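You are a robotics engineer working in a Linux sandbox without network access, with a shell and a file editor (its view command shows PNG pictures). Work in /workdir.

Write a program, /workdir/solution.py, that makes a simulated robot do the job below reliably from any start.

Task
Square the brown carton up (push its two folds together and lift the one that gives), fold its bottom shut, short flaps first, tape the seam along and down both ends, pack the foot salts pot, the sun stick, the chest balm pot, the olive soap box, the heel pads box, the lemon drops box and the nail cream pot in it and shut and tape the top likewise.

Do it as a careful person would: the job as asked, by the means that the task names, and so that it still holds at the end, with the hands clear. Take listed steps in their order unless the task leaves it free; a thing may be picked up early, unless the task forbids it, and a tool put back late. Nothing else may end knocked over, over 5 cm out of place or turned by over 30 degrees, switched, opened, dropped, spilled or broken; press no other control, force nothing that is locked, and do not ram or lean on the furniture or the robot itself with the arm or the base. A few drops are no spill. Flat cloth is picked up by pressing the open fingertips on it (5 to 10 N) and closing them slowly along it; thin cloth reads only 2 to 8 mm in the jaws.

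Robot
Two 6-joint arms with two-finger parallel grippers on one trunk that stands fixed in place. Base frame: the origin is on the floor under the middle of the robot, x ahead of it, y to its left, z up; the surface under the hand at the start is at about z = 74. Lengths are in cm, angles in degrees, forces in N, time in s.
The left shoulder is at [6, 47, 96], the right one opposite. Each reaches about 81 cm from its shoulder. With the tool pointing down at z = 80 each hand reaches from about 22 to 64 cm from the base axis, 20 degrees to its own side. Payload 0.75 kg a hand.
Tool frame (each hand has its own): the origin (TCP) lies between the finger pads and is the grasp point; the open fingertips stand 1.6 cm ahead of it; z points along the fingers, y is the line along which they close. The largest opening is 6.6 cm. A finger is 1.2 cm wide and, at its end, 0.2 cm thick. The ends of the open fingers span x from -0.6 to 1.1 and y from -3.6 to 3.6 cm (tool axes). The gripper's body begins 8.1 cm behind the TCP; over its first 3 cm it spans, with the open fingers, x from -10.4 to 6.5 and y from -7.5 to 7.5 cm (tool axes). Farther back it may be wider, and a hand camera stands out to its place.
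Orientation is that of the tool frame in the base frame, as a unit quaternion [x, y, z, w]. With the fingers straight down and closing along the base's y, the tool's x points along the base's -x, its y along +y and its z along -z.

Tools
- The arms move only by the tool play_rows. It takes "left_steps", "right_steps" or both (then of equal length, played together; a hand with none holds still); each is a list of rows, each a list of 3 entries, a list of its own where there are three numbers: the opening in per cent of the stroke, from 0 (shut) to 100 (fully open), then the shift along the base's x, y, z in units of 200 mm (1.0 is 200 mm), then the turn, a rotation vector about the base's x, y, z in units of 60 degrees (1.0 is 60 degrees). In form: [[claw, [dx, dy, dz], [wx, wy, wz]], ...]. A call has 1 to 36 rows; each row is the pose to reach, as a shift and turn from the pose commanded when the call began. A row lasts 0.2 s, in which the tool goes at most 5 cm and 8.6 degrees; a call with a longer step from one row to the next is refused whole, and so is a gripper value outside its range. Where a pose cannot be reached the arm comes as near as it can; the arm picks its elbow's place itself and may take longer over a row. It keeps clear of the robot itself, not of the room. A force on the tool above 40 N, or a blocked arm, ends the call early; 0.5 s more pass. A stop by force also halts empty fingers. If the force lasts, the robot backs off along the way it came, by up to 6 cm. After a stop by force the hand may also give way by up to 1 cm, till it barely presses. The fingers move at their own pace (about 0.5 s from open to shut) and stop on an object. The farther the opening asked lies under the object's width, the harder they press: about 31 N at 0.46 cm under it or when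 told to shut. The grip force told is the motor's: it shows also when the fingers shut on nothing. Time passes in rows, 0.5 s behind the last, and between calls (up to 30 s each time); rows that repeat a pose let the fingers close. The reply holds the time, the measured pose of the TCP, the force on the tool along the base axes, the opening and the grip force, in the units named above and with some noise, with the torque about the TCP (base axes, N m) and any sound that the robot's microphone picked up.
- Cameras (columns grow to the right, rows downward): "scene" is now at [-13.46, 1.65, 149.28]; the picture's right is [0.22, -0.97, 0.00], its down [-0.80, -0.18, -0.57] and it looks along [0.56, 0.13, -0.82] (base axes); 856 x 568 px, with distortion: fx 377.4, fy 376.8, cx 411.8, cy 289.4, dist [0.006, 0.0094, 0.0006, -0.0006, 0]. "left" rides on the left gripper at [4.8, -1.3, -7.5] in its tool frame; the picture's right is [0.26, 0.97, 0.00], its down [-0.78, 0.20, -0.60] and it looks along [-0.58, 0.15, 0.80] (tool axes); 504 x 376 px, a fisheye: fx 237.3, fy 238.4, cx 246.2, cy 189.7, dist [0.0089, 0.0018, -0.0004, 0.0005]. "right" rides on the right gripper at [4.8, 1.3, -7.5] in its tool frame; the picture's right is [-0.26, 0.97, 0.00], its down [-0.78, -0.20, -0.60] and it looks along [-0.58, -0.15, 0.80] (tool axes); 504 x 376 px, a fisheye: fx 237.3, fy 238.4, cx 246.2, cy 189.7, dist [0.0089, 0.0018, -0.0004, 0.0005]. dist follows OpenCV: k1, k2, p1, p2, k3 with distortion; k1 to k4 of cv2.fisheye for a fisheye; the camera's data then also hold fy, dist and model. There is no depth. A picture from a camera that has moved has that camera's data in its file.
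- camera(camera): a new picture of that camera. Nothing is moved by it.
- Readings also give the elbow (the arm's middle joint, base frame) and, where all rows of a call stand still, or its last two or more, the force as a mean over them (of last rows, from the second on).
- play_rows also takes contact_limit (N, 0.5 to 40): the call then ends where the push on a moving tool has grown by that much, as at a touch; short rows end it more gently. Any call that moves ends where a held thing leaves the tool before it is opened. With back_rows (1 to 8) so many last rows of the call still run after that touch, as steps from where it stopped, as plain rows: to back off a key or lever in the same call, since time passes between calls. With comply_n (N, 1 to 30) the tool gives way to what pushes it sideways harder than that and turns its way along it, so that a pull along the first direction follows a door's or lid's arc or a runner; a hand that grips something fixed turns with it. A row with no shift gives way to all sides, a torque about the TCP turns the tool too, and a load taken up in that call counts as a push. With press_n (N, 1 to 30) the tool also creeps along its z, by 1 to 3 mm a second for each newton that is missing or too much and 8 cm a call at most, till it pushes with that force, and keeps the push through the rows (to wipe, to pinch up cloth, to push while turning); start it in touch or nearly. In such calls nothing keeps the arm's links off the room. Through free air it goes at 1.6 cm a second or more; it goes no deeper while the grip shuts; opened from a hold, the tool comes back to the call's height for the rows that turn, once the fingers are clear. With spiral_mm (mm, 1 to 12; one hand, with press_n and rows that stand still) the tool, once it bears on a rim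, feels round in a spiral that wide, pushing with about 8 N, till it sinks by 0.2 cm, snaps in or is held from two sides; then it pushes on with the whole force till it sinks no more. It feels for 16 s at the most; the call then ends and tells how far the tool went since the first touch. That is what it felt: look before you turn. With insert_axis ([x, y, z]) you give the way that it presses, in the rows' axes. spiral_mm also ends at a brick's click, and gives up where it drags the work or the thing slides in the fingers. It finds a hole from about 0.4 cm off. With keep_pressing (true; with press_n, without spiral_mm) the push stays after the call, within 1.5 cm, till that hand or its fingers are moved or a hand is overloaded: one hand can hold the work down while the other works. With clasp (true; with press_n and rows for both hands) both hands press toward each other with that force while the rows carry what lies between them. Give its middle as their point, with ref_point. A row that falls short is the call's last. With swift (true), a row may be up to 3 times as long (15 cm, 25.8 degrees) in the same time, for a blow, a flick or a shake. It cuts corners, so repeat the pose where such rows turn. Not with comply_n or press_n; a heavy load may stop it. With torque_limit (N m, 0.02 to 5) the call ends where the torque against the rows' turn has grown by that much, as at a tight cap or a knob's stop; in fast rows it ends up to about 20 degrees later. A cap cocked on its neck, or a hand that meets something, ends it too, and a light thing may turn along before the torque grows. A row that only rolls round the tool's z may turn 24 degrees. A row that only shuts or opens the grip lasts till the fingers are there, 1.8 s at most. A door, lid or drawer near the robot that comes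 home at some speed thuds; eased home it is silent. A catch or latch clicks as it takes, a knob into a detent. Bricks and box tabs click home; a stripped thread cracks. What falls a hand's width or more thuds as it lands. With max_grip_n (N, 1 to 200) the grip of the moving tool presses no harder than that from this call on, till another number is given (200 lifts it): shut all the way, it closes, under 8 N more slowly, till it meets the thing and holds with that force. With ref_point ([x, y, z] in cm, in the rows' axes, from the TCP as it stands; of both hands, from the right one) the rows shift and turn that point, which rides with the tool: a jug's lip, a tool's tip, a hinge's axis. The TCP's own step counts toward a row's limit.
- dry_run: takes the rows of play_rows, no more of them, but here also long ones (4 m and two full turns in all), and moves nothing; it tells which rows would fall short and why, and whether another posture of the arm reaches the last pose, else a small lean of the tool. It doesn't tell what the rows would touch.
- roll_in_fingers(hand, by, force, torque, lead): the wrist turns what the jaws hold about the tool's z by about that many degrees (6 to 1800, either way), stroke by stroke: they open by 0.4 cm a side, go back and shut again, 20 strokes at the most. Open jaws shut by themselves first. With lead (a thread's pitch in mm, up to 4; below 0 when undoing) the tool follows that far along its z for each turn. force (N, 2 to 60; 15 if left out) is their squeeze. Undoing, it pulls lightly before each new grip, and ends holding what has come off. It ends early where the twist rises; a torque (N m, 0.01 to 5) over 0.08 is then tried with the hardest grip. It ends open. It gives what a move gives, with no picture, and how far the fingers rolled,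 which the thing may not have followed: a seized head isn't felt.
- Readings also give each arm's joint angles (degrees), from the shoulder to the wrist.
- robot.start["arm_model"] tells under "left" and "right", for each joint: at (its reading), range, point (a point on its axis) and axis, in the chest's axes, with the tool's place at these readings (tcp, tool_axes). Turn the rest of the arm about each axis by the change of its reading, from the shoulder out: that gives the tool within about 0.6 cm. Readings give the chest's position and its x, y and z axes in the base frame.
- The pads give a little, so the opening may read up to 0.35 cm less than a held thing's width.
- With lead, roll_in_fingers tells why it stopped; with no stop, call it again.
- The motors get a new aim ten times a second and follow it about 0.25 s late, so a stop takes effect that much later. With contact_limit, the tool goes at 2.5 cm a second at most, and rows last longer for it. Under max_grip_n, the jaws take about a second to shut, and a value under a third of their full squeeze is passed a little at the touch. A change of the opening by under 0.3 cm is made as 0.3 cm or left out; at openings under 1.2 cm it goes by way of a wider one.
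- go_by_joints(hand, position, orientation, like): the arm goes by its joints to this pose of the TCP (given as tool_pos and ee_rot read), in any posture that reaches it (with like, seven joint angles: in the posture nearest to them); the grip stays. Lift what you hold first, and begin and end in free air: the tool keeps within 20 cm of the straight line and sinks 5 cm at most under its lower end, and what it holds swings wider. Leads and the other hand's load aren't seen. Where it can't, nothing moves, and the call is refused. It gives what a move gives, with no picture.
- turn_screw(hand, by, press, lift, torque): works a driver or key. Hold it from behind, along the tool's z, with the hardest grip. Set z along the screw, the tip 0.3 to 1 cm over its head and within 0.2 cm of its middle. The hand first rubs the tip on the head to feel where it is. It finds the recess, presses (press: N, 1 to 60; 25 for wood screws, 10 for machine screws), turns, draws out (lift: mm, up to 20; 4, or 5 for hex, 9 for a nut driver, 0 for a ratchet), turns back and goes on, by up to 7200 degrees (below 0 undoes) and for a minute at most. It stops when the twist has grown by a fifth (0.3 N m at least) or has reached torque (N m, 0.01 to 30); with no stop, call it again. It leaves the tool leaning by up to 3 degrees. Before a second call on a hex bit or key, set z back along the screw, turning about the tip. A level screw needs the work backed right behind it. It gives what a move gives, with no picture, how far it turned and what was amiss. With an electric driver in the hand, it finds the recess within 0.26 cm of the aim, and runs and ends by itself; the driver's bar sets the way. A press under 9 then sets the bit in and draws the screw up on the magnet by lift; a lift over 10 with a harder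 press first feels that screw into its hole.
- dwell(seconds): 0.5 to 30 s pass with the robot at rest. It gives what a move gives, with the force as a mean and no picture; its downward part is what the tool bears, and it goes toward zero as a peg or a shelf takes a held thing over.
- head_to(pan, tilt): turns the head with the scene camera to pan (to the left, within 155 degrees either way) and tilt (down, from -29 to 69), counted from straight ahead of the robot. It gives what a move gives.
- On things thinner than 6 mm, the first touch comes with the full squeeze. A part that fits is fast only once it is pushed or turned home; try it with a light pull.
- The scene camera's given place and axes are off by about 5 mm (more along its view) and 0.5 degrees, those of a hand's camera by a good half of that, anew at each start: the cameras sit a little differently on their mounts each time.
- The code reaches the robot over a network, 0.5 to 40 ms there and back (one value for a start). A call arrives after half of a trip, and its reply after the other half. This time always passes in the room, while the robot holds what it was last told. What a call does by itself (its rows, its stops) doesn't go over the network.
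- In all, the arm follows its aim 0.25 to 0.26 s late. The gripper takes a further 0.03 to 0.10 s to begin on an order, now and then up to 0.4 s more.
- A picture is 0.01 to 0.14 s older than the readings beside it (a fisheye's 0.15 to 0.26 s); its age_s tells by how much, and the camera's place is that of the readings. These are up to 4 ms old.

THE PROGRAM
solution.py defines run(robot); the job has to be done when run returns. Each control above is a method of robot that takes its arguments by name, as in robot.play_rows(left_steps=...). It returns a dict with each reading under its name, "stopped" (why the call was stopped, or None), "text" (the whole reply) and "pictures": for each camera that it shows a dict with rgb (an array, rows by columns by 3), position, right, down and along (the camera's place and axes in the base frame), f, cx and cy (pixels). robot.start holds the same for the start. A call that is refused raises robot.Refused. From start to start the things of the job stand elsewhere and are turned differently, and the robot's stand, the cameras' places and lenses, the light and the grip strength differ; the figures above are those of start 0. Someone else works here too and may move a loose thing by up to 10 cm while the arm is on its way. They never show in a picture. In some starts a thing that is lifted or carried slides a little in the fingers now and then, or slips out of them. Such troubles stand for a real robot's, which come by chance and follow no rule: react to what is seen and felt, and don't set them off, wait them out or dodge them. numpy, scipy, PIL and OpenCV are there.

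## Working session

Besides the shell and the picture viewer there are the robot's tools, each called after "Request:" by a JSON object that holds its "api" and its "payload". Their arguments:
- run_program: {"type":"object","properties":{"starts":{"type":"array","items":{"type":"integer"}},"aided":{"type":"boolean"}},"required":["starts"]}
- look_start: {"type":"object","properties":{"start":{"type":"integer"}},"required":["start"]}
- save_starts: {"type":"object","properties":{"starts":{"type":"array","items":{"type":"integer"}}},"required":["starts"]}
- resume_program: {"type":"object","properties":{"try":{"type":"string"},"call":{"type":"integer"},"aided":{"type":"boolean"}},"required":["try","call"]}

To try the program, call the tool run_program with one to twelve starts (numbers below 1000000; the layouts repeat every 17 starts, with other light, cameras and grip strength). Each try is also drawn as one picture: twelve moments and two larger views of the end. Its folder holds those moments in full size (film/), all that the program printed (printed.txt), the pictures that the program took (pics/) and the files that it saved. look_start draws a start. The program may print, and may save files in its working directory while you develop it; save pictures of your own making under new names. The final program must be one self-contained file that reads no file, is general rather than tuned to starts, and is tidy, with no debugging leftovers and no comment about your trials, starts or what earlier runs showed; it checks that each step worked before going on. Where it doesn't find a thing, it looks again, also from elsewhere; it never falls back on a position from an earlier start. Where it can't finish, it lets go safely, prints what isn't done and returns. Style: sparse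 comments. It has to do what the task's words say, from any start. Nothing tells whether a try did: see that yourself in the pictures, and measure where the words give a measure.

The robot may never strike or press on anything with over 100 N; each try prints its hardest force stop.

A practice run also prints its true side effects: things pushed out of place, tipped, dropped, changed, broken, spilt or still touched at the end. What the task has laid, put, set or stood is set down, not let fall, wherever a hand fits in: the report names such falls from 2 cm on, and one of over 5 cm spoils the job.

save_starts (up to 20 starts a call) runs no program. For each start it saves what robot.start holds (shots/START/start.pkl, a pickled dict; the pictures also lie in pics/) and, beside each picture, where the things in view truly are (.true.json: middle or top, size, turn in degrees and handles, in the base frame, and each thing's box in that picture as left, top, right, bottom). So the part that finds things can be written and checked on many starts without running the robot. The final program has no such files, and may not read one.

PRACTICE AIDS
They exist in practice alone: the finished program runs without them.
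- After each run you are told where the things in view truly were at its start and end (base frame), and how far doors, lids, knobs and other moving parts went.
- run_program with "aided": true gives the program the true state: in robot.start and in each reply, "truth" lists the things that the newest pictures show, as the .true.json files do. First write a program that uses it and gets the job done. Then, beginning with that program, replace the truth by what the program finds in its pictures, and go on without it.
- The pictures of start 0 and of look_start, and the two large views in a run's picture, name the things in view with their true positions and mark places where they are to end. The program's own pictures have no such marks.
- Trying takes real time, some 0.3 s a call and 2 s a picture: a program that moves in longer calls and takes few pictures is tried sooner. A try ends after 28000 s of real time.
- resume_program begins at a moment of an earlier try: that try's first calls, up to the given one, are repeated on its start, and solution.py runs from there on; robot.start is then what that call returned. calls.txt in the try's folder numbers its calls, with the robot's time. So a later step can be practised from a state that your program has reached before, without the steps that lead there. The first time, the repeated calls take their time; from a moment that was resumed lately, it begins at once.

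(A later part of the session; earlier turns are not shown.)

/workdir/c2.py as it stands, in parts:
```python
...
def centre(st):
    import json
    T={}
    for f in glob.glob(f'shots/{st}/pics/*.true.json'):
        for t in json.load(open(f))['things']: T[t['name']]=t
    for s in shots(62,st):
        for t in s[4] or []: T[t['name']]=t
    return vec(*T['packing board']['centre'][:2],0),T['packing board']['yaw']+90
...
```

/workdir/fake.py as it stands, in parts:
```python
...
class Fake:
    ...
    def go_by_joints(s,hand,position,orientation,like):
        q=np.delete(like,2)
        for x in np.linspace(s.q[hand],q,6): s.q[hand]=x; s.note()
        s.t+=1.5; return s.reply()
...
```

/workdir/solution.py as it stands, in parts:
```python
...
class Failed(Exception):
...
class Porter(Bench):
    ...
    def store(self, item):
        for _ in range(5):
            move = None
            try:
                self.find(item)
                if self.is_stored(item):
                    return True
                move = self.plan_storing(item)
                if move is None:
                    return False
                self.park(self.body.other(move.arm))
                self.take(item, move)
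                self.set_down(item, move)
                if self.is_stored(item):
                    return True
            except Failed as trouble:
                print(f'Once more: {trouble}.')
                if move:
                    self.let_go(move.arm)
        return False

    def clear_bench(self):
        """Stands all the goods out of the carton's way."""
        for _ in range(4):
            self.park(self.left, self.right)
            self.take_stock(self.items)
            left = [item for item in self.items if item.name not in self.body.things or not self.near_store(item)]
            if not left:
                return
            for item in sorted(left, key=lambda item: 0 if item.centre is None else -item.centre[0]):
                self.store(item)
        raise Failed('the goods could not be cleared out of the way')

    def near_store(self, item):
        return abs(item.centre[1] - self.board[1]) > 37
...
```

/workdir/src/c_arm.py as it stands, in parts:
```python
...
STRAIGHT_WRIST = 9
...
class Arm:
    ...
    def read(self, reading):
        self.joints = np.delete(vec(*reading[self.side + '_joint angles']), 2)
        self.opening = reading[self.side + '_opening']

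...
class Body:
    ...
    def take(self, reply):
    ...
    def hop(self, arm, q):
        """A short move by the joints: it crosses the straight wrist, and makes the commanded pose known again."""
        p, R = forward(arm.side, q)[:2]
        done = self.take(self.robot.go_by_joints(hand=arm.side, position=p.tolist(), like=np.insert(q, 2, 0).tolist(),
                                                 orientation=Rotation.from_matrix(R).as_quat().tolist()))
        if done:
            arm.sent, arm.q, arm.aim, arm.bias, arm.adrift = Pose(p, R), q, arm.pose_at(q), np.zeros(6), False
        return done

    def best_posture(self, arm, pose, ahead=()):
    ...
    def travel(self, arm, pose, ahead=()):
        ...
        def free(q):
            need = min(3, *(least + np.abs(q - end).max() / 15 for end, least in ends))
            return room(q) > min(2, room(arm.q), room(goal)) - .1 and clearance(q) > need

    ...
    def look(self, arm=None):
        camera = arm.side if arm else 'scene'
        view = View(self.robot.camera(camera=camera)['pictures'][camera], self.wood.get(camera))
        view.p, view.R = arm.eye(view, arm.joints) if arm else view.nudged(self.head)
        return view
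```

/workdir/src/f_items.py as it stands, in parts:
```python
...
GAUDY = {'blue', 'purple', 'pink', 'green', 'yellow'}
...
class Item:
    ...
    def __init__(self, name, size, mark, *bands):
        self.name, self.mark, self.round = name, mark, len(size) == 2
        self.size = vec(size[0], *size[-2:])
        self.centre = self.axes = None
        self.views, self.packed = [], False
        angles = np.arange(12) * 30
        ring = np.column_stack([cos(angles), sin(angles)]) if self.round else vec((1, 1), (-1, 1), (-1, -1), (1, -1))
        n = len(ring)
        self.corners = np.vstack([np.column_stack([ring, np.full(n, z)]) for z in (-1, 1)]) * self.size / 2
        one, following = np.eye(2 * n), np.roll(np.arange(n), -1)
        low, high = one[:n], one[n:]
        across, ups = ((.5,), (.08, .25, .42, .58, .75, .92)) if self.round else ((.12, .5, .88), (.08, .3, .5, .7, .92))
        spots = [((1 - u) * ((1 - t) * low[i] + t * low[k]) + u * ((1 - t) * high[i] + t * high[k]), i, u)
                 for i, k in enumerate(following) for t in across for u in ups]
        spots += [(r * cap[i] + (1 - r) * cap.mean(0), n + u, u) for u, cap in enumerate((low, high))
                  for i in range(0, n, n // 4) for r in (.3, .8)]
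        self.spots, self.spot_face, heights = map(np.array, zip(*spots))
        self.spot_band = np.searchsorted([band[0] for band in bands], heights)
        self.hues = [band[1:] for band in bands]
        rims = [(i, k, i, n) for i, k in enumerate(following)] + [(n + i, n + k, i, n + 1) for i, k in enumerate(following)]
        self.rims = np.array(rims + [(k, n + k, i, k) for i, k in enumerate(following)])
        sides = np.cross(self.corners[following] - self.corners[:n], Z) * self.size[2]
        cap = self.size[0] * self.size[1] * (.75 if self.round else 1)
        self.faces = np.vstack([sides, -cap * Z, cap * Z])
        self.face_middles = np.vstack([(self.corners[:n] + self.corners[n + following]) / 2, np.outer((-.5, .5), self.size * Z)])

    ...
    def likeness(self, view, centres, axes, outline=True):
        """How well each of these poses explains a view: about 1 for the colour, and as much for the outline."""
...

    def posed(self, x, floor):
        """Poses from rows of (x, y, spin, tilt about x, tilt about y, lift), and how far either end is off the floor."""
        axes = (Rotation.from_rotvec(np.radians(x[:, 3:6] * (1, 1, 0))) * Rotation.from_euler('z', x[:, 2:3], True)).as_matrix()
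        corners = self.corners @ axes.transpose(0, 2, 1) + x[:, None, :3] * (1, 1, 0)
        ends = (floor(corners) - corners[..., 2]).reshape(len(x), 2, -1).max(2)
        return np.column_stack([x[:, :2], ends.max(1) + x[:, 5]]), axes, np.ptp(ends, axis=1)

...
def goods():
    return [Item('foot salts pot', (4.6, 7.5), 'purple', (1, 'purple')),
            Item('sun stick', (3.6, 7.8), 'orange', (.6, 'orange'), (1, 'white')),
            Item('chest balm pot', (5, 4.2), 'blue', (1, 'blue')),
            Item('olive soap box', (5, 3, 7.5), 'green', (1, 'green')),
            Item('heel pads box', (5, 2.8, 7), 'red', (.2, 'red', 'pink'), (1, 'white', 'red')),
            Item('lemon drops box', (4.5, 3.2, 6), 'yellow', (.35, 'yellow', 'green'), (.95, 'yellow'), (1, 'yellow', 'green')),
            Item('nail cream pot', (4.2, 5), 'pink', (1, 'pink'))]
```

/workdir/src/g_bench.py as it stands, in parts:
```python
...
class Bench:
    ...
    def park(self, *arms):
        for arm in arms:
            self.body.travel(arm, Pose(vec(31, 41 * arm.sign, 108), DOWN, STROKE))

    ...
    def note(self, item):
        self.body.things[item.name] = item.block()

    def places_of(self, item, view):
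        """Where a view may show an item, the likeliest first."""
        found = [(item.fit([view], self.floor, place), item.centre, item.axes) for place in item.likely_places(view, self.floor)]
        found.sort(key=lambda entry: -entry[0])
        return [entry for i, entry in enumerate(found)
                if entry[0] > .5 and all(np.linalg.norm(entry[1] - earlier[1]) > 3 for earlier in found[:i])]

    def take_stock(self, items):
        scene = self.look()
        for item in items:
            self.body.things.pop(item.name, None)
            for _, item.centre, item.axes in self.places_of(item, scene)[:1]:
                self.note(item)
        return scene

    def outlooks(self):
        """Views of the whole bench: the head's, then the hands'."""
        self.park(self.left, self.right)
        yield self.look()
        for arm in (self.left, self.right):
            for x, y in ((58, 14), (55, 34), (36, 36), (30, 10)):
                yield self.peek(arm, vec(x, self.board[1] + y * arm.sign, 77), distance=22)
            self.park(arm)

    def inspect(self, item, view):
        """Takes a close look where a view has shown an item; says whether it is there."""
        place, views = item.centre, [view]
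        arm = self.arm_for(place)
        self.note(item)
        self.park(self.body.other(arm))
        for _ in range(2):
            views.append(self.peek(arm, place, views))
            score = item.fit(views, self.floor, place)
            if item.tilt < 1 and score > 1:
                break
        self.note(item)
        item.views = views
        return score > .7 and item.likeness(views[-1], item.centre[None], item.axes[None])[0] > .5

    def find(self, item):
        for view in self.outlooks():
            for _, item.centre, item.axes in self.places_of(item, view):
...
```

View /workdir/runs/064_start13/film.png

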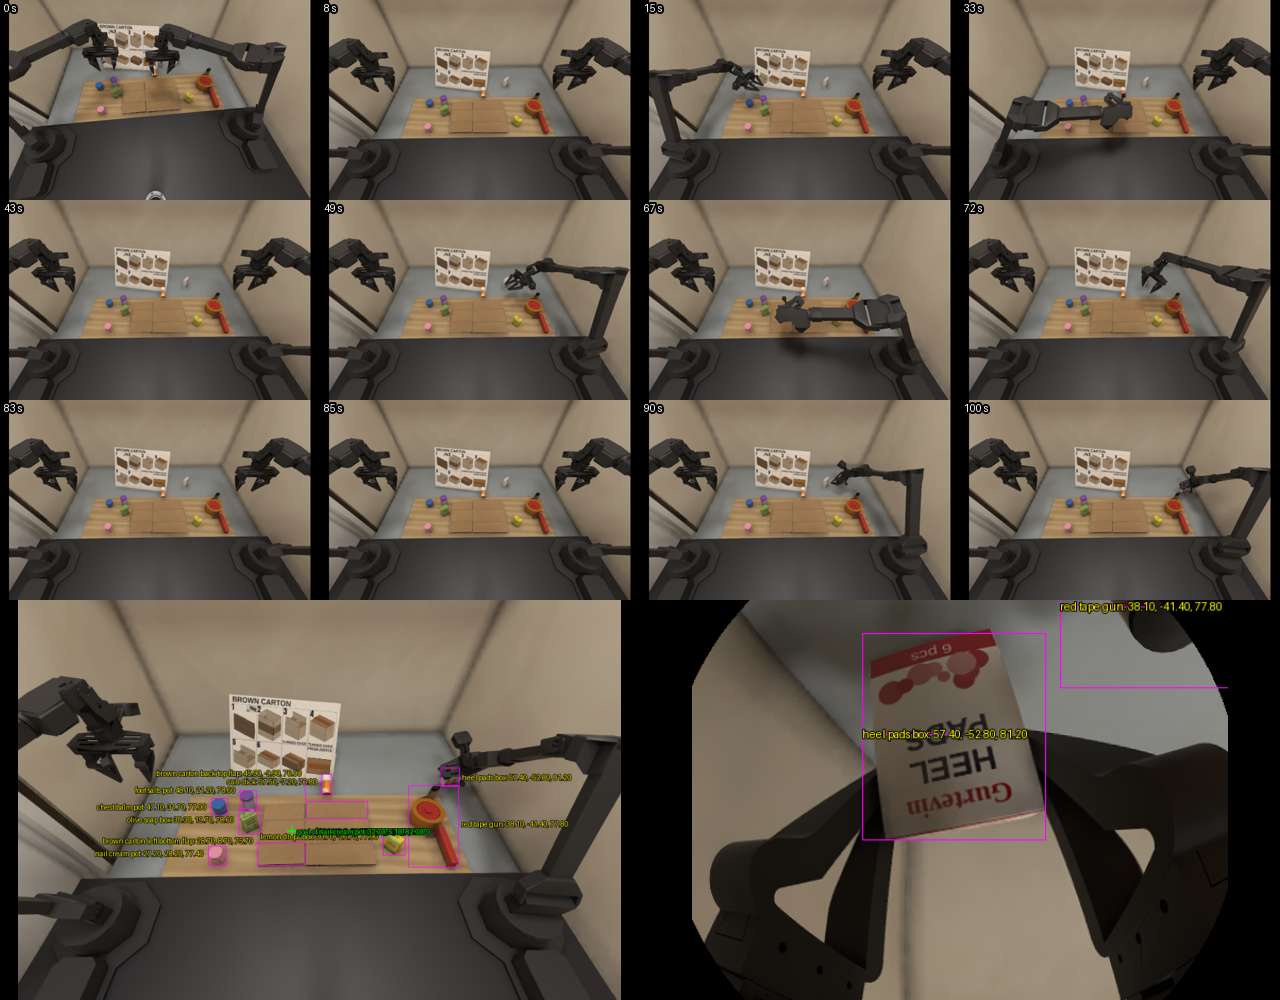

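```bash
cd /workdir && python - <<'E'
s=open('src/c_arm.py').read()
s=s.replace('''        done = self.take(self.robot.go_by_joints(hand=arm.side, position=p.tolist(), like=np.insert(q, 2, 0).tolist(),
                                                 orientation=Rotation.from_matrix(R).as_quat().tolist()))
''','''        try:
            done = self.take(self.robot.go_by_joints(hand=arm.side, position=p.tolist(), like=np.insert(q, 2, 0).tolist(),
                                                     orientation=Rotation.from_matrix(R).as_quat().tolist()))
        except self.robot.Refused:
            return False
''')
s=s.replace('''            need = min(3, *(least + np.abs(q - end).max() / 15 for end, least in ends))
''','''            most, pace = (10, 3) if abs(q[4]) < STRAIGHT_WRIST else (3, 15)
            need = min(most, *(least + np.abs(q - end).max() / pace for end, least in ends))
''')
open('src/c_arm.py','w').write(s)
s=open('src/g_bench.py').read()
a=s.index('    def take_stock'); b=s.index('    def outlooks')
s=s[:a]+'''    def take_stock(self):
        scene = self.look()
        for item in sorted(self.items, key=lambda item: item.mark not in GAUDY):
            for _, item.centre, item.axes in self.places_of(item, scene)[:1]:
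                item.views = [scene]
                self.note(item)

'''+s[b:]
s=s.replace('''        item.views = views
        return score > .7 and item.likeness(views[-1], item.centre[None], item.axes[None])[0] > .5

    def find(self, item):
''','''        there = score > .7 and item.shows_in(views[-1])
        item.views = views if there else []
        return there

    def find(self, item):
        if item.views and self.inspect(item, item.views[0]):
            return
''')
open('src/g_bench.py','w').write(s)
s=open('src/f_items.py').read()
s=s.replace('''    def posed(''','''    def shows_in(self, view):
        return self.likeness(view, self.centre[None], self.axes[None])[0] > .5

    def posed(''').replace("(.2, 'red', 'pink')","(.2, 'red')")
s=s.replace("self.views, self.packed = [], False","self.views = []")
open('src/f_items.py','w').write(s)
s=open('src/h_goods.py').read()
a=s.index('    def clear_bench')
s=s[:a]+'''    def clear_bench(self):
        """Stands all the goods out of the carton's way."""
        self.take_stock()
        left = sorted(self.items, key=lambda item: -item.centre[0] if item.views else 0)
        for check in (True, False, False):
            left = [item for item in left if not self.store(item)]
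            self.park(self.left, self.right)
            if check:
                scene = self.look()
                left += [item for item in self.items if item not in left and not item.shows_in(scene)]
        if left:
            raise Failed(f'the {left[0].name} could not be cleared out of the way')
'''
s=s.replace('''                print(f'Once more: {trouble}.')
''','''                print(f'Once more: {trouble}.')
                item.views = []
''')
open('src/h_goods.py','w').write(s)
E
for r in 021_start0 022_start3 023_start3 024_start3 025_start3; do echo "== $r"; sed -n '/^def run/,$p' runs/$r/solution.py; cut -c1-200 runs/$r/printed.txt | tail -14; done
```

```text
== 021_start0
def run(robot):
    b=Bot(robot); b.grip['right']=0; b.pic('scene')
    o,G=guntrue(b); p,R=b.pose('right'); po,Ro=G.T@(p-o),G.T@R
    def T(roller,lean,t=(-1,0,0)): G=gunframe(t,lean); return (np.array(roller)+G@po,G@Ro,0)
    def rep(tag):
        b.pic('scene'); o,G=guntrue(b); print(tag,'roller',o,'u',G[:,0],[t['name'] for t in b.last['truth'] if 'tape' in t['name']],b.last['right_ft_force'],b.last['right_wrist_torque'],[k for k in b.last if 'left' not in k and 'right' not in k])
    def go(*a,**k):
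        b.go(right=list(a),v=.7,w=4,hold=2,**k)
    pl,Rl=b.pose('left')
    b.go(left=[(pl+A(0,0,14),Rl,100),(pl+A(0,25,18),Rl,100)],v=4)
    b.go(right=[T([41,7.3,84],20)],v=3)
    go(T([41,7.3,75],20)); rep('press')
    robot.dwell(seconds=2)
    go(T([32,7.3,75],20)); rep('drag')
    go(T([32,7.3,84],20)); rep('lift')
    b.go(right=[T([44,-20,88],20)],v=3); rep('away')
press roller [42.11  8.06 77.4 ] u [ 0.38  0.03 -0.93] ['red tape gun'] [-0.3, -0.4, 5.6] [-0.25, 0.16, 0.23] ['stopped', 'text', 'time_s', 'chest position', 'chest axes', 'head pan, tilt', 'truth', '
drag roller [34.51  7.89 77.44] u [ 0.41  0.02 -0.91] ['red tape gun'] [5.9, 6.7, 2.3] [0.0, -0.36, 0.3] ['stopped', 'text', 'time_s', 'chest position', 'chest axes', 'head pan, tilt', 'truth', 'pictu
lift roller [32.14  7.25 83.01] u [ 0.35 -0.01 -0.94] ['red tape gun'] [0.6, 2.6, -10.2] [0.25, 0.14, -0.1] ['stopped', 'text', 'time_s', 'chest position', 'chest axes', 'head pan, tilt', 'truth', 'pi
away roller [ 44.3  -19.7   88.16] u [ 0.34  0.01 -0.94] ['red tape gun'] [5.7, 3.0, -5.6] [-0.08, 0.02, -0.14] ['stopped', 'text', 'time_s', 'chest position', 'chest axes', 'head pan, tilt', 'truth',
== 022_start3
def run(robot):
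    b=Bot(robot); b.pic('scene'); say(b,'start')
    print(b.pose('left')[0],b.pose('right')[0])
    c0=A(41.5,-6.5,82.6)
    def hand(h,c,phi,gap):
        k=SIDE[h]; M=Ry(phi)
        R=frame(-A(-.5,.707*k,.5),A(.707,0,.707)*-k)
        return (tcp(c+M@A(0,k*gap,0),M@R),M@R,100)
    for h in SIDE:
        for phi in (0,45,90):
            p,R,_=hand(h,c0+A(0,0,5),phi,11); print(h,phi,ik(h,p,R),R[:,0])
    up=A(0,0,12)
    both=lambda L,**k: b.go(left=[hand('left',*a) for a in L],right=[hand('right',*a) for a in L],**k)
    b.go(left=[(b.pose('left')[0]*A(1,1,0)+A(0,0,98),None,100)],right=[(b.pose('right')[0]*A(1,1,0)+A(0,0,98),None,100)])
    both([(c0+up,0,16)],v=4); both([(c0,0,14)],v=2); say(b,'beside')
    both([(c0,0,9.6)],v=.7,hold=2); b.pic('scene'); say(b,'clasp')
    both([(c0+A(0,0,9),0,9.6)],v=1,hold=1); b.pic('scene'); say(b,'lift')
    both([(c0+A(0,0,10),p,9.6) for p in range(5,91,5)],v=1.5,w=5,hold=1); b.pic('scene'); say(b,'turned')
    print({n:(t['centre'],t.get('now')) for n,t in truth(b).items() if 'wall' in n or 'flap' in n})
    both([(c0+A(0,0,4.4),90,9.6)],v=.7,hold=2); b.pic('scene'); say(b,'down')
    both([(c0+A(0,0,4.6),90,15)],v=1); both([(c0+A(0,0,16),90,20)],v=3); b.pic('scene'); say(b,'free')
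    print({n:(t['centre'],t.get('now')) for n,t in truth(b).items() if 'wall' in n or 'flap' in n})
left 0 [ 47.79  23.21 116.33 162.38  20.23 -41.63] [-0.5  -0.71  0.5 ]
left 45 [37.49 28.88 94.54 57.8  41.53 87.39] [ 0.   -0.71  0.71]
left 90 [ 30.46  49.06  66.11  60.74  81.55 120.48] [ 0.5  -0.71  0.5 ]
right 0 [ 29.94  13.17 134.88 137.95  32.82 -30.58] [-0.5   0.71  0.5 ]
right 45 [ 21.84  19.14 111.44  60.85  48.72  69.75] [0.   0.71 0.71]
right 90 [ 17.08  39.53  84.87  55.51  86.59 106.48] [0.5  0.71 0.5 ]
[beside] t81.2 l:d(-0.3,0.7,0.1) F(-4,4,5) o6.6 r:d(-0.1,-0.1,0.5) F(-1,-0,4) o6.6 | a=83  C[41.5, -5.6, 75.1] y-90.0 t0
[clasp] t83.5 l:d(-0.4,0.6,0.2) F(-5,7,4) o6.6 r:d(-0.1,-0.7,0.4) F(-5,-5,3) o6.6 | a=55  C[43.4, -5.9, 80.3] y-79.0 t29
[lift] t86.1 l:d(-0.4,0.6,-1.5) F(-0,1,-6) o6.6 r:d(-0.3,-0.5,-0.7) F(1,-1,-7) o6.6 | a=59  C[44.2, -9.3, 84.1] y-79.0 t56
[turned] t90.8 l:d(-0.3,0.3,0.3) F(-12,8,2) o6.6 r:d(-0.1,-0.3,0.1) F(-10,-4,0) o6.5 | a=48 fb=2 C[44.0, -7.9, 86.3] y-43.0 t56
{'front bottom flap': ([36.4, -11.8, 88.6], 2.0), 'back wall': ([45.6, -3.0, 100.7], 132.5), 'left wall': ([39.8, -0.7, 84.8], 47.5), 'right bottom flap': ([42.5, -13.9, 104.4], 0.4), 'back top flap':
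[down] t93.3 l:d(0.4,0.6,0.7) F(2,1,4) o6.6 r:d(0.2,-0.3,0.6) F(1,-0,3) o6.6 | a=71  C[44.7, -12.2, 84.8] y-83.0 t63
[free] t96.6 l:d(0.1,0.1,-1.0) F(1,-1,-5) o6.6 r:d(0.2,-0.0,-0.8) F(1,1,-4) o6.6 | a=89 fb=2 C[45.3, -17.1, 79.3] y-81.0 t21
{'right wall': ([46.1, -24.9, 90.5], 89.1), 'right bottom flap': ([37.8, -26.4, 90.0], 0.4), 'right top flap': ([54.5, -23.4, 90.9], 0.0), 'back wall': ([43.6, -12.1, 93.7], 90.9), 'back bottom flap':
== 023_start3
def run(robot):
    b=Bot(robot); b.pic('scene')
    c0=A(41.5,-6.5,82.55); B0=np.column_stack([[0,-1,0],[0,0,1],[-1,0,0]]).astype(float)
    psi=math.radians(30)
    for sg in (1,-1):
        R=frame([math.cos(psi),math.sin(psi),0],[0,0,sg]); p=tcp([33.3,-9,90.0],R)
        print(R[:,0],ik('right',p,R))
        if R[1,0]>0: R0,p0=R,p
    po,Ro=B0.T@(p0-c0),B0.T@R0
    corners=np.array([[i*11.2,j*7.7,k*12.7] for i in(-1,1) for j in(-1,1) for k in(-1,1)])
    def at(tip,yaw,clear,xy=(40,-6)):
        B=Rz(yaw)@Ry(tip)@B0; c=A(*xy,74.9+clear-(corners@B.T)[:,2].min())
        return (c+B@po,B@Ro,0)
    for a in ((0,0),(45,-20),(90,-45),(90,-90)): print(a,at(*a,2)[0],ik('right',*at(*a,2)[:2]))
    pr=b.pose('right')[0]
    b.go(right=[(pr+A(-5,-3,8),None,60),(p0-8*R0[:,2]+A(0,-8,8),R0,60),(p0-7*R0[:,2],R0,60)],v=3); say(b,'pre',('right',))
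    b.go(right=[(p0,R0,60)],v=1.5); say(b,'at',('right',))
    b.go(right=[(p0,R0,0)],hold=3); b.pic('scene'); say(b,'pinch',('right',))
    b.go(right=[at(0,0,3,c0[:2])]+[at(t,-t/3,3) for t in range(5,46,5)],v=1.5,w=6); b.pic('scene'); say(b,'45',('right',))
    b.go(right=[at(t,-t/3,3) for t in range(50,91,5)],v=1.5,w=6); b.pic('scene'); say(b,'90',('right',))
    b.go(right=[at(90,y,3) for y in range(-35,-91,-5)],v=1.5,w=6); b.pic('scene'); say(b,'yaw',('right',))
    b.go(right=[at(90,-90,-0.5)],v=.7,hold=1); b.pic('scene'); say(b,'down',('right',))
    p,R=b.cmd['right']; b.go(right=[(p,R,50)],hold=2); b.go(right=[(p-8*R[:,2],R,50)],v=2); b.pic('scene'); say(b,'free',('right',))
    print({n:(t['centre'],t.get('now')) for n,t in truth(b).items() if 'wall' in n or 'flap' in n})
[ 0.5  -0.87  0.  ] [  72.47   30.42  133.71 -136.42   78.36   79.14]
(0, 0) [30.41 -9.3  92.05] [  75.64   26.11  134.32 -132.66   76.46 -104.25]
(45, -20) [ 37.45  -8.58 103.37] [  63.55    5.31  103.56  -54.32   42.84 -166.95]
(90, -45) [ 42.93 -13.6   99.19] [ 41.4    9.69  95.9    2.57  44.48 175.05]
(90, -90) [ 36.7  -13.45  99.19] [  58.33    8.99   96.87  -29.2    60.71 -110.18]
[pre] t79.2 r:d(2.8,-12.2,9.9) F(0,-2,4) o4.0 | a=83  C[41.5, -5.6, 75.1] y-90.0 t0
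[at] t80.8 r:d(2.2,-12.6,9.1) F(-6,-3,1) o4.0 | a=83  C[41.5, -5.6, 75.1] y-90.0 t0
[pinch] t82.3 r:d(2.3,-12.6,9.2) F(-5,-1,2) o0.0 | a=83  C[41.5, -5.6, 75.1] y-90.0 t0
[45] t84.2 r:d(-3.6,-12.3,0.5) F(1,0,-5) o0.0 | a=83  C[41.5, -5.6, 75.1] y-90.0 t0
[90] t85.0 r:d(-10.6,-8.5,4.8) F(2,-1,-4) o0.0 | a=83  C[41.5, -5.6, 75.1] y-90.0 t0
[yaw] t85.8 r:d(-2.5,-7.7,4.8) F(2,-1,-4) o0.0 | a=83  C[41.5, -5.6, 75.1] y-90.0 t0
[down] t87.5 r:d(-2.4,-7.8,6.1) F(1,-0,6) o0.0 | a=83  C[41.5, -5.6, 75.1] y-90.0 t0
[free] t90.6 r:d(0.5,-7.9,-0.3) F(6,-4,-6) o3.3 | a=83  C[41.5, -5.6, 75.1] y-90.0 t0
{'back bottom flap': ([32.6, -7.4, 90.3], 0.0), 'right bottom flap': ([33.0, -17.7, 82.7], 0.0), 'back wall': ([41.5, -7.4, 90.3], 96.9), 'left wall': ([41.5, 4.7, 82.7], 83.1), 'right wall': ([41.5, 
== 024_start3
def run(robot):
    b=Bot(robot); b.pic('scene')
    c0=A(41.5,-6.5,82.55); B0=np.column_stack([[0,-1,0],[0,0,1],[-1,0,0]]).astype(float)
    psi=math.radians(30)
    for sg in (1,-1):
        R=frame([math.cos(psi),math.sin(psi),0],[0,0,sg]); p=tcp([33.3,-9,90.0],R)
        if R[1,0]<0: R0,p0=R,p
    po,Ro=B0.T@(p0-c0),B0.T@R0
    corners=np.array([[i*11.2,j*7.7,k*12.7] for i in(-1,1) for j in(-1,1) for k in(-1,1)])
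    def at(tip,yaw,clear,xy=(40,-6)):
        B=Rz(yaw)@Ry(tip)@B0; c=A(*xy,74.9+clear-(corners@B.T)[:,2].min())
        return (c+B@po,B@Ro,0)
    chk('right',[at(t,-t/3,3) for t in range(0,91,5)]+[at(90,y,3) for y in range(-35,-91,-5)])
    pr=b.pose('right')[0]
    b.go(right=[(pr+A(-5,-3,8),None,60)]); b.go(right=jway(b,'right',(p0-8*R0[:,2]+A(0,-8,8),R0,60))+[(p0-7*R0[:,2],R0,60)],v=3); say(b,'pre',('right',))
    b.go(right=[(p0,R0,60)],v=1.5); say(b,'at',('right',))
    b.go(right=[(p0,R0,0)],hold=3); b.pic('scene'); say(b,'pinch',('right',))
    b.go(right=[at(0,0,3,c0[:2])]+[at(t,-t/3,3) for t in range(5,46,5)],v=1.5,w=6); b.pic('scene'); say(b,'45',('right',))
    b.go(right=[at(t,-t/3,3) for t in range(50,91,5)],v=1.5,w=6); b.pic('scene'); say(b,'90',('right',))
    b.go(right=[at(90,y,3) for y in range(-35,-91,-5)],v=1.5,w=6); b.pic('scene'); say(b,'yaw',('right',))
    b.go(right=[at(90,-90,-0.5)],v=.7,hold=1); b.pic('scene'); say(b,'down',('right',))
    p,R=b.cmd['right']; b.go(right=[(p,R,50)],hold=2); b.go(right=[(p-8*R[:,2],R,50)],v=2); b.pic('scene'); say(b,'free',('right',))
    print({n:(t['centre'],t.get('now')) for n,t in truth(b).items() if 'wall' in n or 'flap' in n})
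 right min (37,3,87,-132,38,-29) max (76,24,135,14,75,74)
[pre] t87.3 r:d(0.1,-0.8,0.9) F(-0,-4,5) o4.0 | a=83  C[41.5, -5.6, 75.1] y-90.0 t0
[at] t88.8 r:d(0.0,-0.7,0.7) F(-3,-6,4) o4.0 | a=83  C[41.5, -5.6, 75.1] y-90.0 t0
[pinch] t90.3 r:d(0.0,-0.5,0.7) F(-3,-5,6) o0.3 | a=83  C[41.6, -5.6, 75.2] y-90.0 t0
[45] t94.3 r:d(-0.0,-0.7,-0.6) F(-2,-2,-5) o0.2 | a=82  C[34.6, -4.9, 85.7] y-104.0 t45
[90] t96.7 r:d(0.0,-0.6,0.6) F(-3,-2,-0) o0.2 | a=82 bb=-2 C[33.8, -2.2, 89.6] y-119.0 t87
[yaw] t99.6 r:d(-0.2,-0.6,0.2) F(-5,-7,-4) o0.2 | a=82 bb=-2 C[40.4, 1.0, 89.2] y-178.0 t86
[down] t101.4 r:d(0.0,-0.4,1.1) F(1,2,5) o0.2 | a=82  C[40.8, 1.7, 87.7] y-179.0 t90
[free] t104.5 r:d(0.0,-0.5,-0.6) F(1,1,-5) o3.3 | a=82  C[40.7, 1.7, 87.5] y-179.0 t90
{'back bottom flap': ([39.0, -13.5, 96.4], 0.9), 'right bottom flap': ([28.6, -6.2, 96.0], 0.0), 'back wall': ([39.0, -13.6, 87.5], 97.8), 'right wall': ([28.6, -6.2, 87.5], 82.2), 'front bottom flap'
== 025_start3
def run(robot):
    b=Bot(robot); b.pic('scene'); b.grip['right']=0
    c0=A(41.5,-6.5,82.55); B0=np.column_stack([[0,-1,0],[0,0,1],[-1,0,0]]).astype(float)
    psi=math.radians(30)
    R0=frame([math.cos(psi),math.sin(psi),0],[0,0,-1]); p0=tcp([33.3,-9,90.0],R0)
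    po,Ro=B0.T@(p0-c0),B0.T@R0
    corners=np.array([[i*11.2,j*7.7,k*12.7] for i in(-1,1) for j in(-1,1) for k in(-1,1)])
    def at(tip,yaw,clear,xy=(38,-3)):
        B=Rz(yaw)@Ry(tip)@B0; c=A(*xy,74.9+clear-(corners@B.T)[:,2].min())
        return (c+B@po,B@Ro,0)
    b.go(right=[at(90,y,3) for y in range(-30,1,5)],v=1.5,w=6)
    b.go(right=[at(90,0,-0.5)],v=.7,hold=1)
    p,R=b.cmd['right']; b.go(right=[(p,R,50)],hold=2); b.go(right=[(p-8*R[:,2],R,50),(p-8*R[:,2]+A(-4,-14,0),R,50)],v=2); b.pic('scene'); say(b,'free',('right',))
    T=truth(b); W={h:A(*T[h+' bottom flap']['pivot']) for h in SIDE}; print(W)
    def hand(h,a,r,off=0.6):
        k=SIDE[h]; t=math.radians(a); s=math.radians(np.interp(a,[0,90,135],[35,50,65]))
        R=frame([0,-k*math.cos(s),-math.sin(s)],[-k,0,0])
        tip=W[h]+r*A(0,-k*math.sin(t),math.cos(t))+off*A(0,k*math.cos(t),math.sin(t))
        return (tcp(tip,R),R,0)
    rad=lambda a: np.interp(a,[0,60,100,135],[5.5,5.5,4.2,3.5])
    both=lambda L,**k: b.go(left=[hand('left',*a) for a in L],right=[hand('right',*a) for a in L],**k)
    for h in SIDE: chk(h,[hand(h,a,rad(a)) for a in range(0,136,5)])
    b.go(**{h:jway(b,h,hand(h,0,7,5)) for h in SIDE},v=4)
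    a0=0
    for a1,hold in ((45,0),(95,0),(95,15),(120,0),(145,0),(145,15)):
        both([(a,rad(a)) for a in np.linspace(a0,a1,int((a1-a0)/7)+2)],v=1,hold=2); b.pic('scene'); say(b,f'at{a1}')
        if hold: b.last=robot.dwell(seconds=hold); say(b,'held')
        both([(a,rad(a),1.5) for a in np.linspace(a1,0,8)],v=2,hold=2); b.pic('scene'); print('  rest',flaps(b))
[at45] t118.0 l:d(-0.2,0.6,0.0) F(-6,7,0) o0.0 r:d(0.2,-0.2,0.1) F(-6,-6,3) o0.0 | a=43 lb=4 rb=3 C[31.8, -1.4, 87.5] y-55.0 t90
  rest bb=-0 fb=-1 lb=1 rb=1
[at95] t124.5 l:d(0.0,0.2,0.9) F(-6,6,4) o0.0 r:d(0.6,-0.3,0.6) F(-4,-5,5) o0.0 | a=36 bb=-3 fb=-2 lb=5 rb=5 C[30.9, -1.5, 87.5] y-45.0 t90
  rest bb=-1 fb=-1 lb=1 rb=1
[at95] t131.0 l:d(-0.0,0.6,0.3) F(-6,6,-1) o0.0 r:d(-0.1,-0.1,-0.1) F(-7,-6,1) o0.0 | a=47  C[32.9, -5.4, 87.5] y-32.0 t90
[held] t146.6 l:d(0.0,0.5,0.3) F(-3,3,0) o0.0 r:d(0.1,-0.0,-0.1) F(-3,-4,2) o0.0 | a=47  C[32.9, -5.3, 87.5] y-32.0 t90
  rest bb=-1 fb=1 lb=0 rb=1
[at120] t153.9 l:d(-0.2,-0.0,1.1) F(-6,5,7) o0.0 r:d(-0.1,0.9,1.5) F(-8,-4,12) o0.0 | a=54  C[36.3, -7.7, 87.5] y-19.0 t90
  rest bb=-1 fb=1 lb=-0 rb=1
[at145] t161.8 l:d(-0.0,-0.7,2.1) F(4,-4,16) o0.0 r:d(0.0,0.3,0.5) F(-1,-0,6) o0.0 | a=64  C[38.7, -9.6, 87.5] y-16.0 t90
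  rest bb=-1 fb=1 lb=-1 lt=0 rb=1
[at145] t170.3 l:d(-0.2,0.3,0.5) F(0,-0,3) o0.0 r:d(0.0,0.2,0.3) F(2,0,3) o0.0 | a=60  C[39.6, -9.0, 87.5] y-8.0 t90
[held] t185.9 l:d(-0.3,0.3,0.2) F(-0,0,1) o0.0 r:d(-0.1,0.1,-0.0) F(-1,-0,2) o0.0 | a=60  C[39.6, -9.0, 87.5] y-8.0 t90
  rest bb=0 fb=1 ft=1 lb=-1 rb=1
```

Request:
{"api": "run_program", "payload": {"starts": [13], "aided": true}}

```text
start 13: the program crashed; ended at 99 s after 72 calls; force stops 0; side effects: pk pads is still touched; picture: runs/065_start13/film.png
truly, at the start (base frame, cm): foot salts pot middle [48.1, 21.2, 78.6], turned -136.0 degrees; brown carton inside top [32.7, 5.1, 82.7], turned -90.0 degrees; sun stick middle [57.5, -7.2, 76.8], turned -108.0 degrees; chest balm pot middle [47.1, 31.7, 77.0], turned -175.0 degrees; olive soap box middle [39.3, 19.7, 78.6], turned 123.0 degrees; heel pads box middle [68.1, -26.4, 77.5], turned -40.0 degrees; lemon drops box middle [30.7, -26.7, 77.9], turned -137.0 degrees; nail cream pot middle [27.2, 28.2, 77.4], turned 122.0 degrees; brown carton back wall middle [37.0, -9.9, 76.0], turned to 178.0 degrees (shut 90.0, open 0.0); brown carton back bottom flap middle [28.1, -9.8, 76.0], turned to 0.0 degrees (shut 90.0, open 0.0); packing board middle [37.1, -2.4, 74.4], turned -90.0 degrees; brown carton left wall middle [37.2, 8.6, 75.7], turned to 2.0 degrees (shut 90.0, open 0.0); brown carton back top flap middle [45.9, -9.9, 76.0], turned to 0.0 degrees (shut 90.0, open 0.0); brown carton left top flap middle [45.7, 8.6, 75.7], turned to 0.0 degrees (shut 90.0, open 0.0); brown carton left bottom flap middle [28.7, 8.7, 75.7], turned to 0.0 degrees (shut 90.0, open 0.0); brown carton front bottom flap middle [28.3, 5.2,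 75.1], turned to 0.0 degrees (shut 90.0, open 0.0)
truly, at the end (base frame, cm): brown carton middle [37.1, 5.1, 75.1], turned -90.0 degrees; foot salts pot middle [48.1, 21.2, 78.6], turned -136.0 degrees; brown carton inside top [32.7, 5.1, 82.7], turned -90.0 degrees; sun stick middle [57.5, -7.2, 76.8], turned -108.0 degrees; chest balm pot middle [47.1, 31.7, 77.0], turned -175.0 degrees; olive soap box middle [39.3, 19.7, 78.6], turned 123.0 degrees; heel pads box middle [57.4, -52.8, 81.0], turned -84.0 degrees; lemon drops box middle [30.7, -26.7, 77.9], turned -137.0 degrees; nail cream pot middle [27.2, 28.2, 77.4], turned 122.0 degrees; red tape gun middle [38.1, -41.4, 77.8], turned 0.0 degrees; brown carton back top flap middle [45.9, -9.9, 76.0], turned to 0.0 degrees (shut 90.0, open 0.0); brown carton left bottom flap middle [28.7, 8.7, 75.7], turned to 0.0 degrees (shut 90.0, open 0.0)
truly, parts that move: brown carton back wall turns from 90 (shut) to 0 (open) degrees: 178 at the start, 178 to 178 on the way, 178 at the end; brown carton back bottom flap turns from 90 (shut) to 0 (open) degrees: 0 at the start, 0 to 0 on the way, 0 at the end; brown carton left wall turns from 90 (shut) to 0 (open) degrees: 2 at the start, 2 to 2 on the way, 2 at the end; brown carton back top flap turns from 90 (shut) to 0 (open) degrees: 0 at the start, 0 to 0 on the way, 0 at the end; brown carton left top flap turns from 90 (shut) to 0 (open) degrees: 0 at the start, 0 to 0 on the way, 0 at the end; brown carton left bottom flap turns from 90 (shut) to 0 (open) degrees: 0 at the start, 0 to 0 on the way, 0 at the end; brown carton front bottom flap turns from 90 (shut) to 0 (open) degrees: 0 at the start, 0 to 0 on the way, 0 at the end; brown carton front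 top flap turns from 90 (shut) to 0 (open) degrees: 0 at the start, 0 to 0 on the way, 0 at the end
63 88s inspect True heel (69.0,-25.2,77.5) t0 err(0.9,1.2,0.0) t0
70 96s take heel right w3.3 z(0.4,0.6,-0.7) o4.88
Traceback (most recent call last):
  File "solution.py", line 1336, in run
    j.clear_bench(); save(j,'clear'); print(*[terr(j,it) for it in j.items],sep='\n')
    ~~~~~~~~~~~~~^^
  File "solution.py", line 1256, in clear_bench
    self.store(item)
    ~~~~~~~~~~^^^^^^
  File "solution.py", line 1238, in store
    self.set_down(item, move)
    ~~~~~~~~~~~~~^^^^^^^^^^^^
  File "solution.py", line 1329, in g
    r=f(s,*a,**k); print(s.body.robot.n,f"{s.body.robot.last['time_s']:.0f}s",name,after(s,r,*a),*s.body.sounds); s.body.sounds=[]; return r
  File "solution.py", line 1198, in set_down
    body.travel(arm, above, [down])
    ~~~~~~~~~~~^^^^^^^^^^^^^^^^^^^^
  File "solution.py", line 532, in travel
    if not self.along(arm, way, grip):
           ~~~~~~~~~~^^^^^^^^^^^^^^^^
  File "solution.py", line 545, in along
    if (poses and not self.move(arm, poses)) or not self.hop(arm, q):
                                                    ~~~~~~~~^^^^^^^^
  File "solution.py", line 489, in hop
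    done = self.take(self.robot.go_by_joints(hand=arm.side, position=p.tolist(), like=np.insert(q, 2, 0).tolist(),
                     ~~~~~~~~~~~~~~~~~~~~~~~^^^^^^^^^^^^^^^^^^^^^^^^^^^^^^^^^^^^^^^^^^^^^^^^^^^^^^^^^^^^^^^^^^^^^^
  File "solution.py", line 1279, in g
    r = f(**a); s.n += 1; s.note(r)
Refused: it found no way there; nothing moved
```

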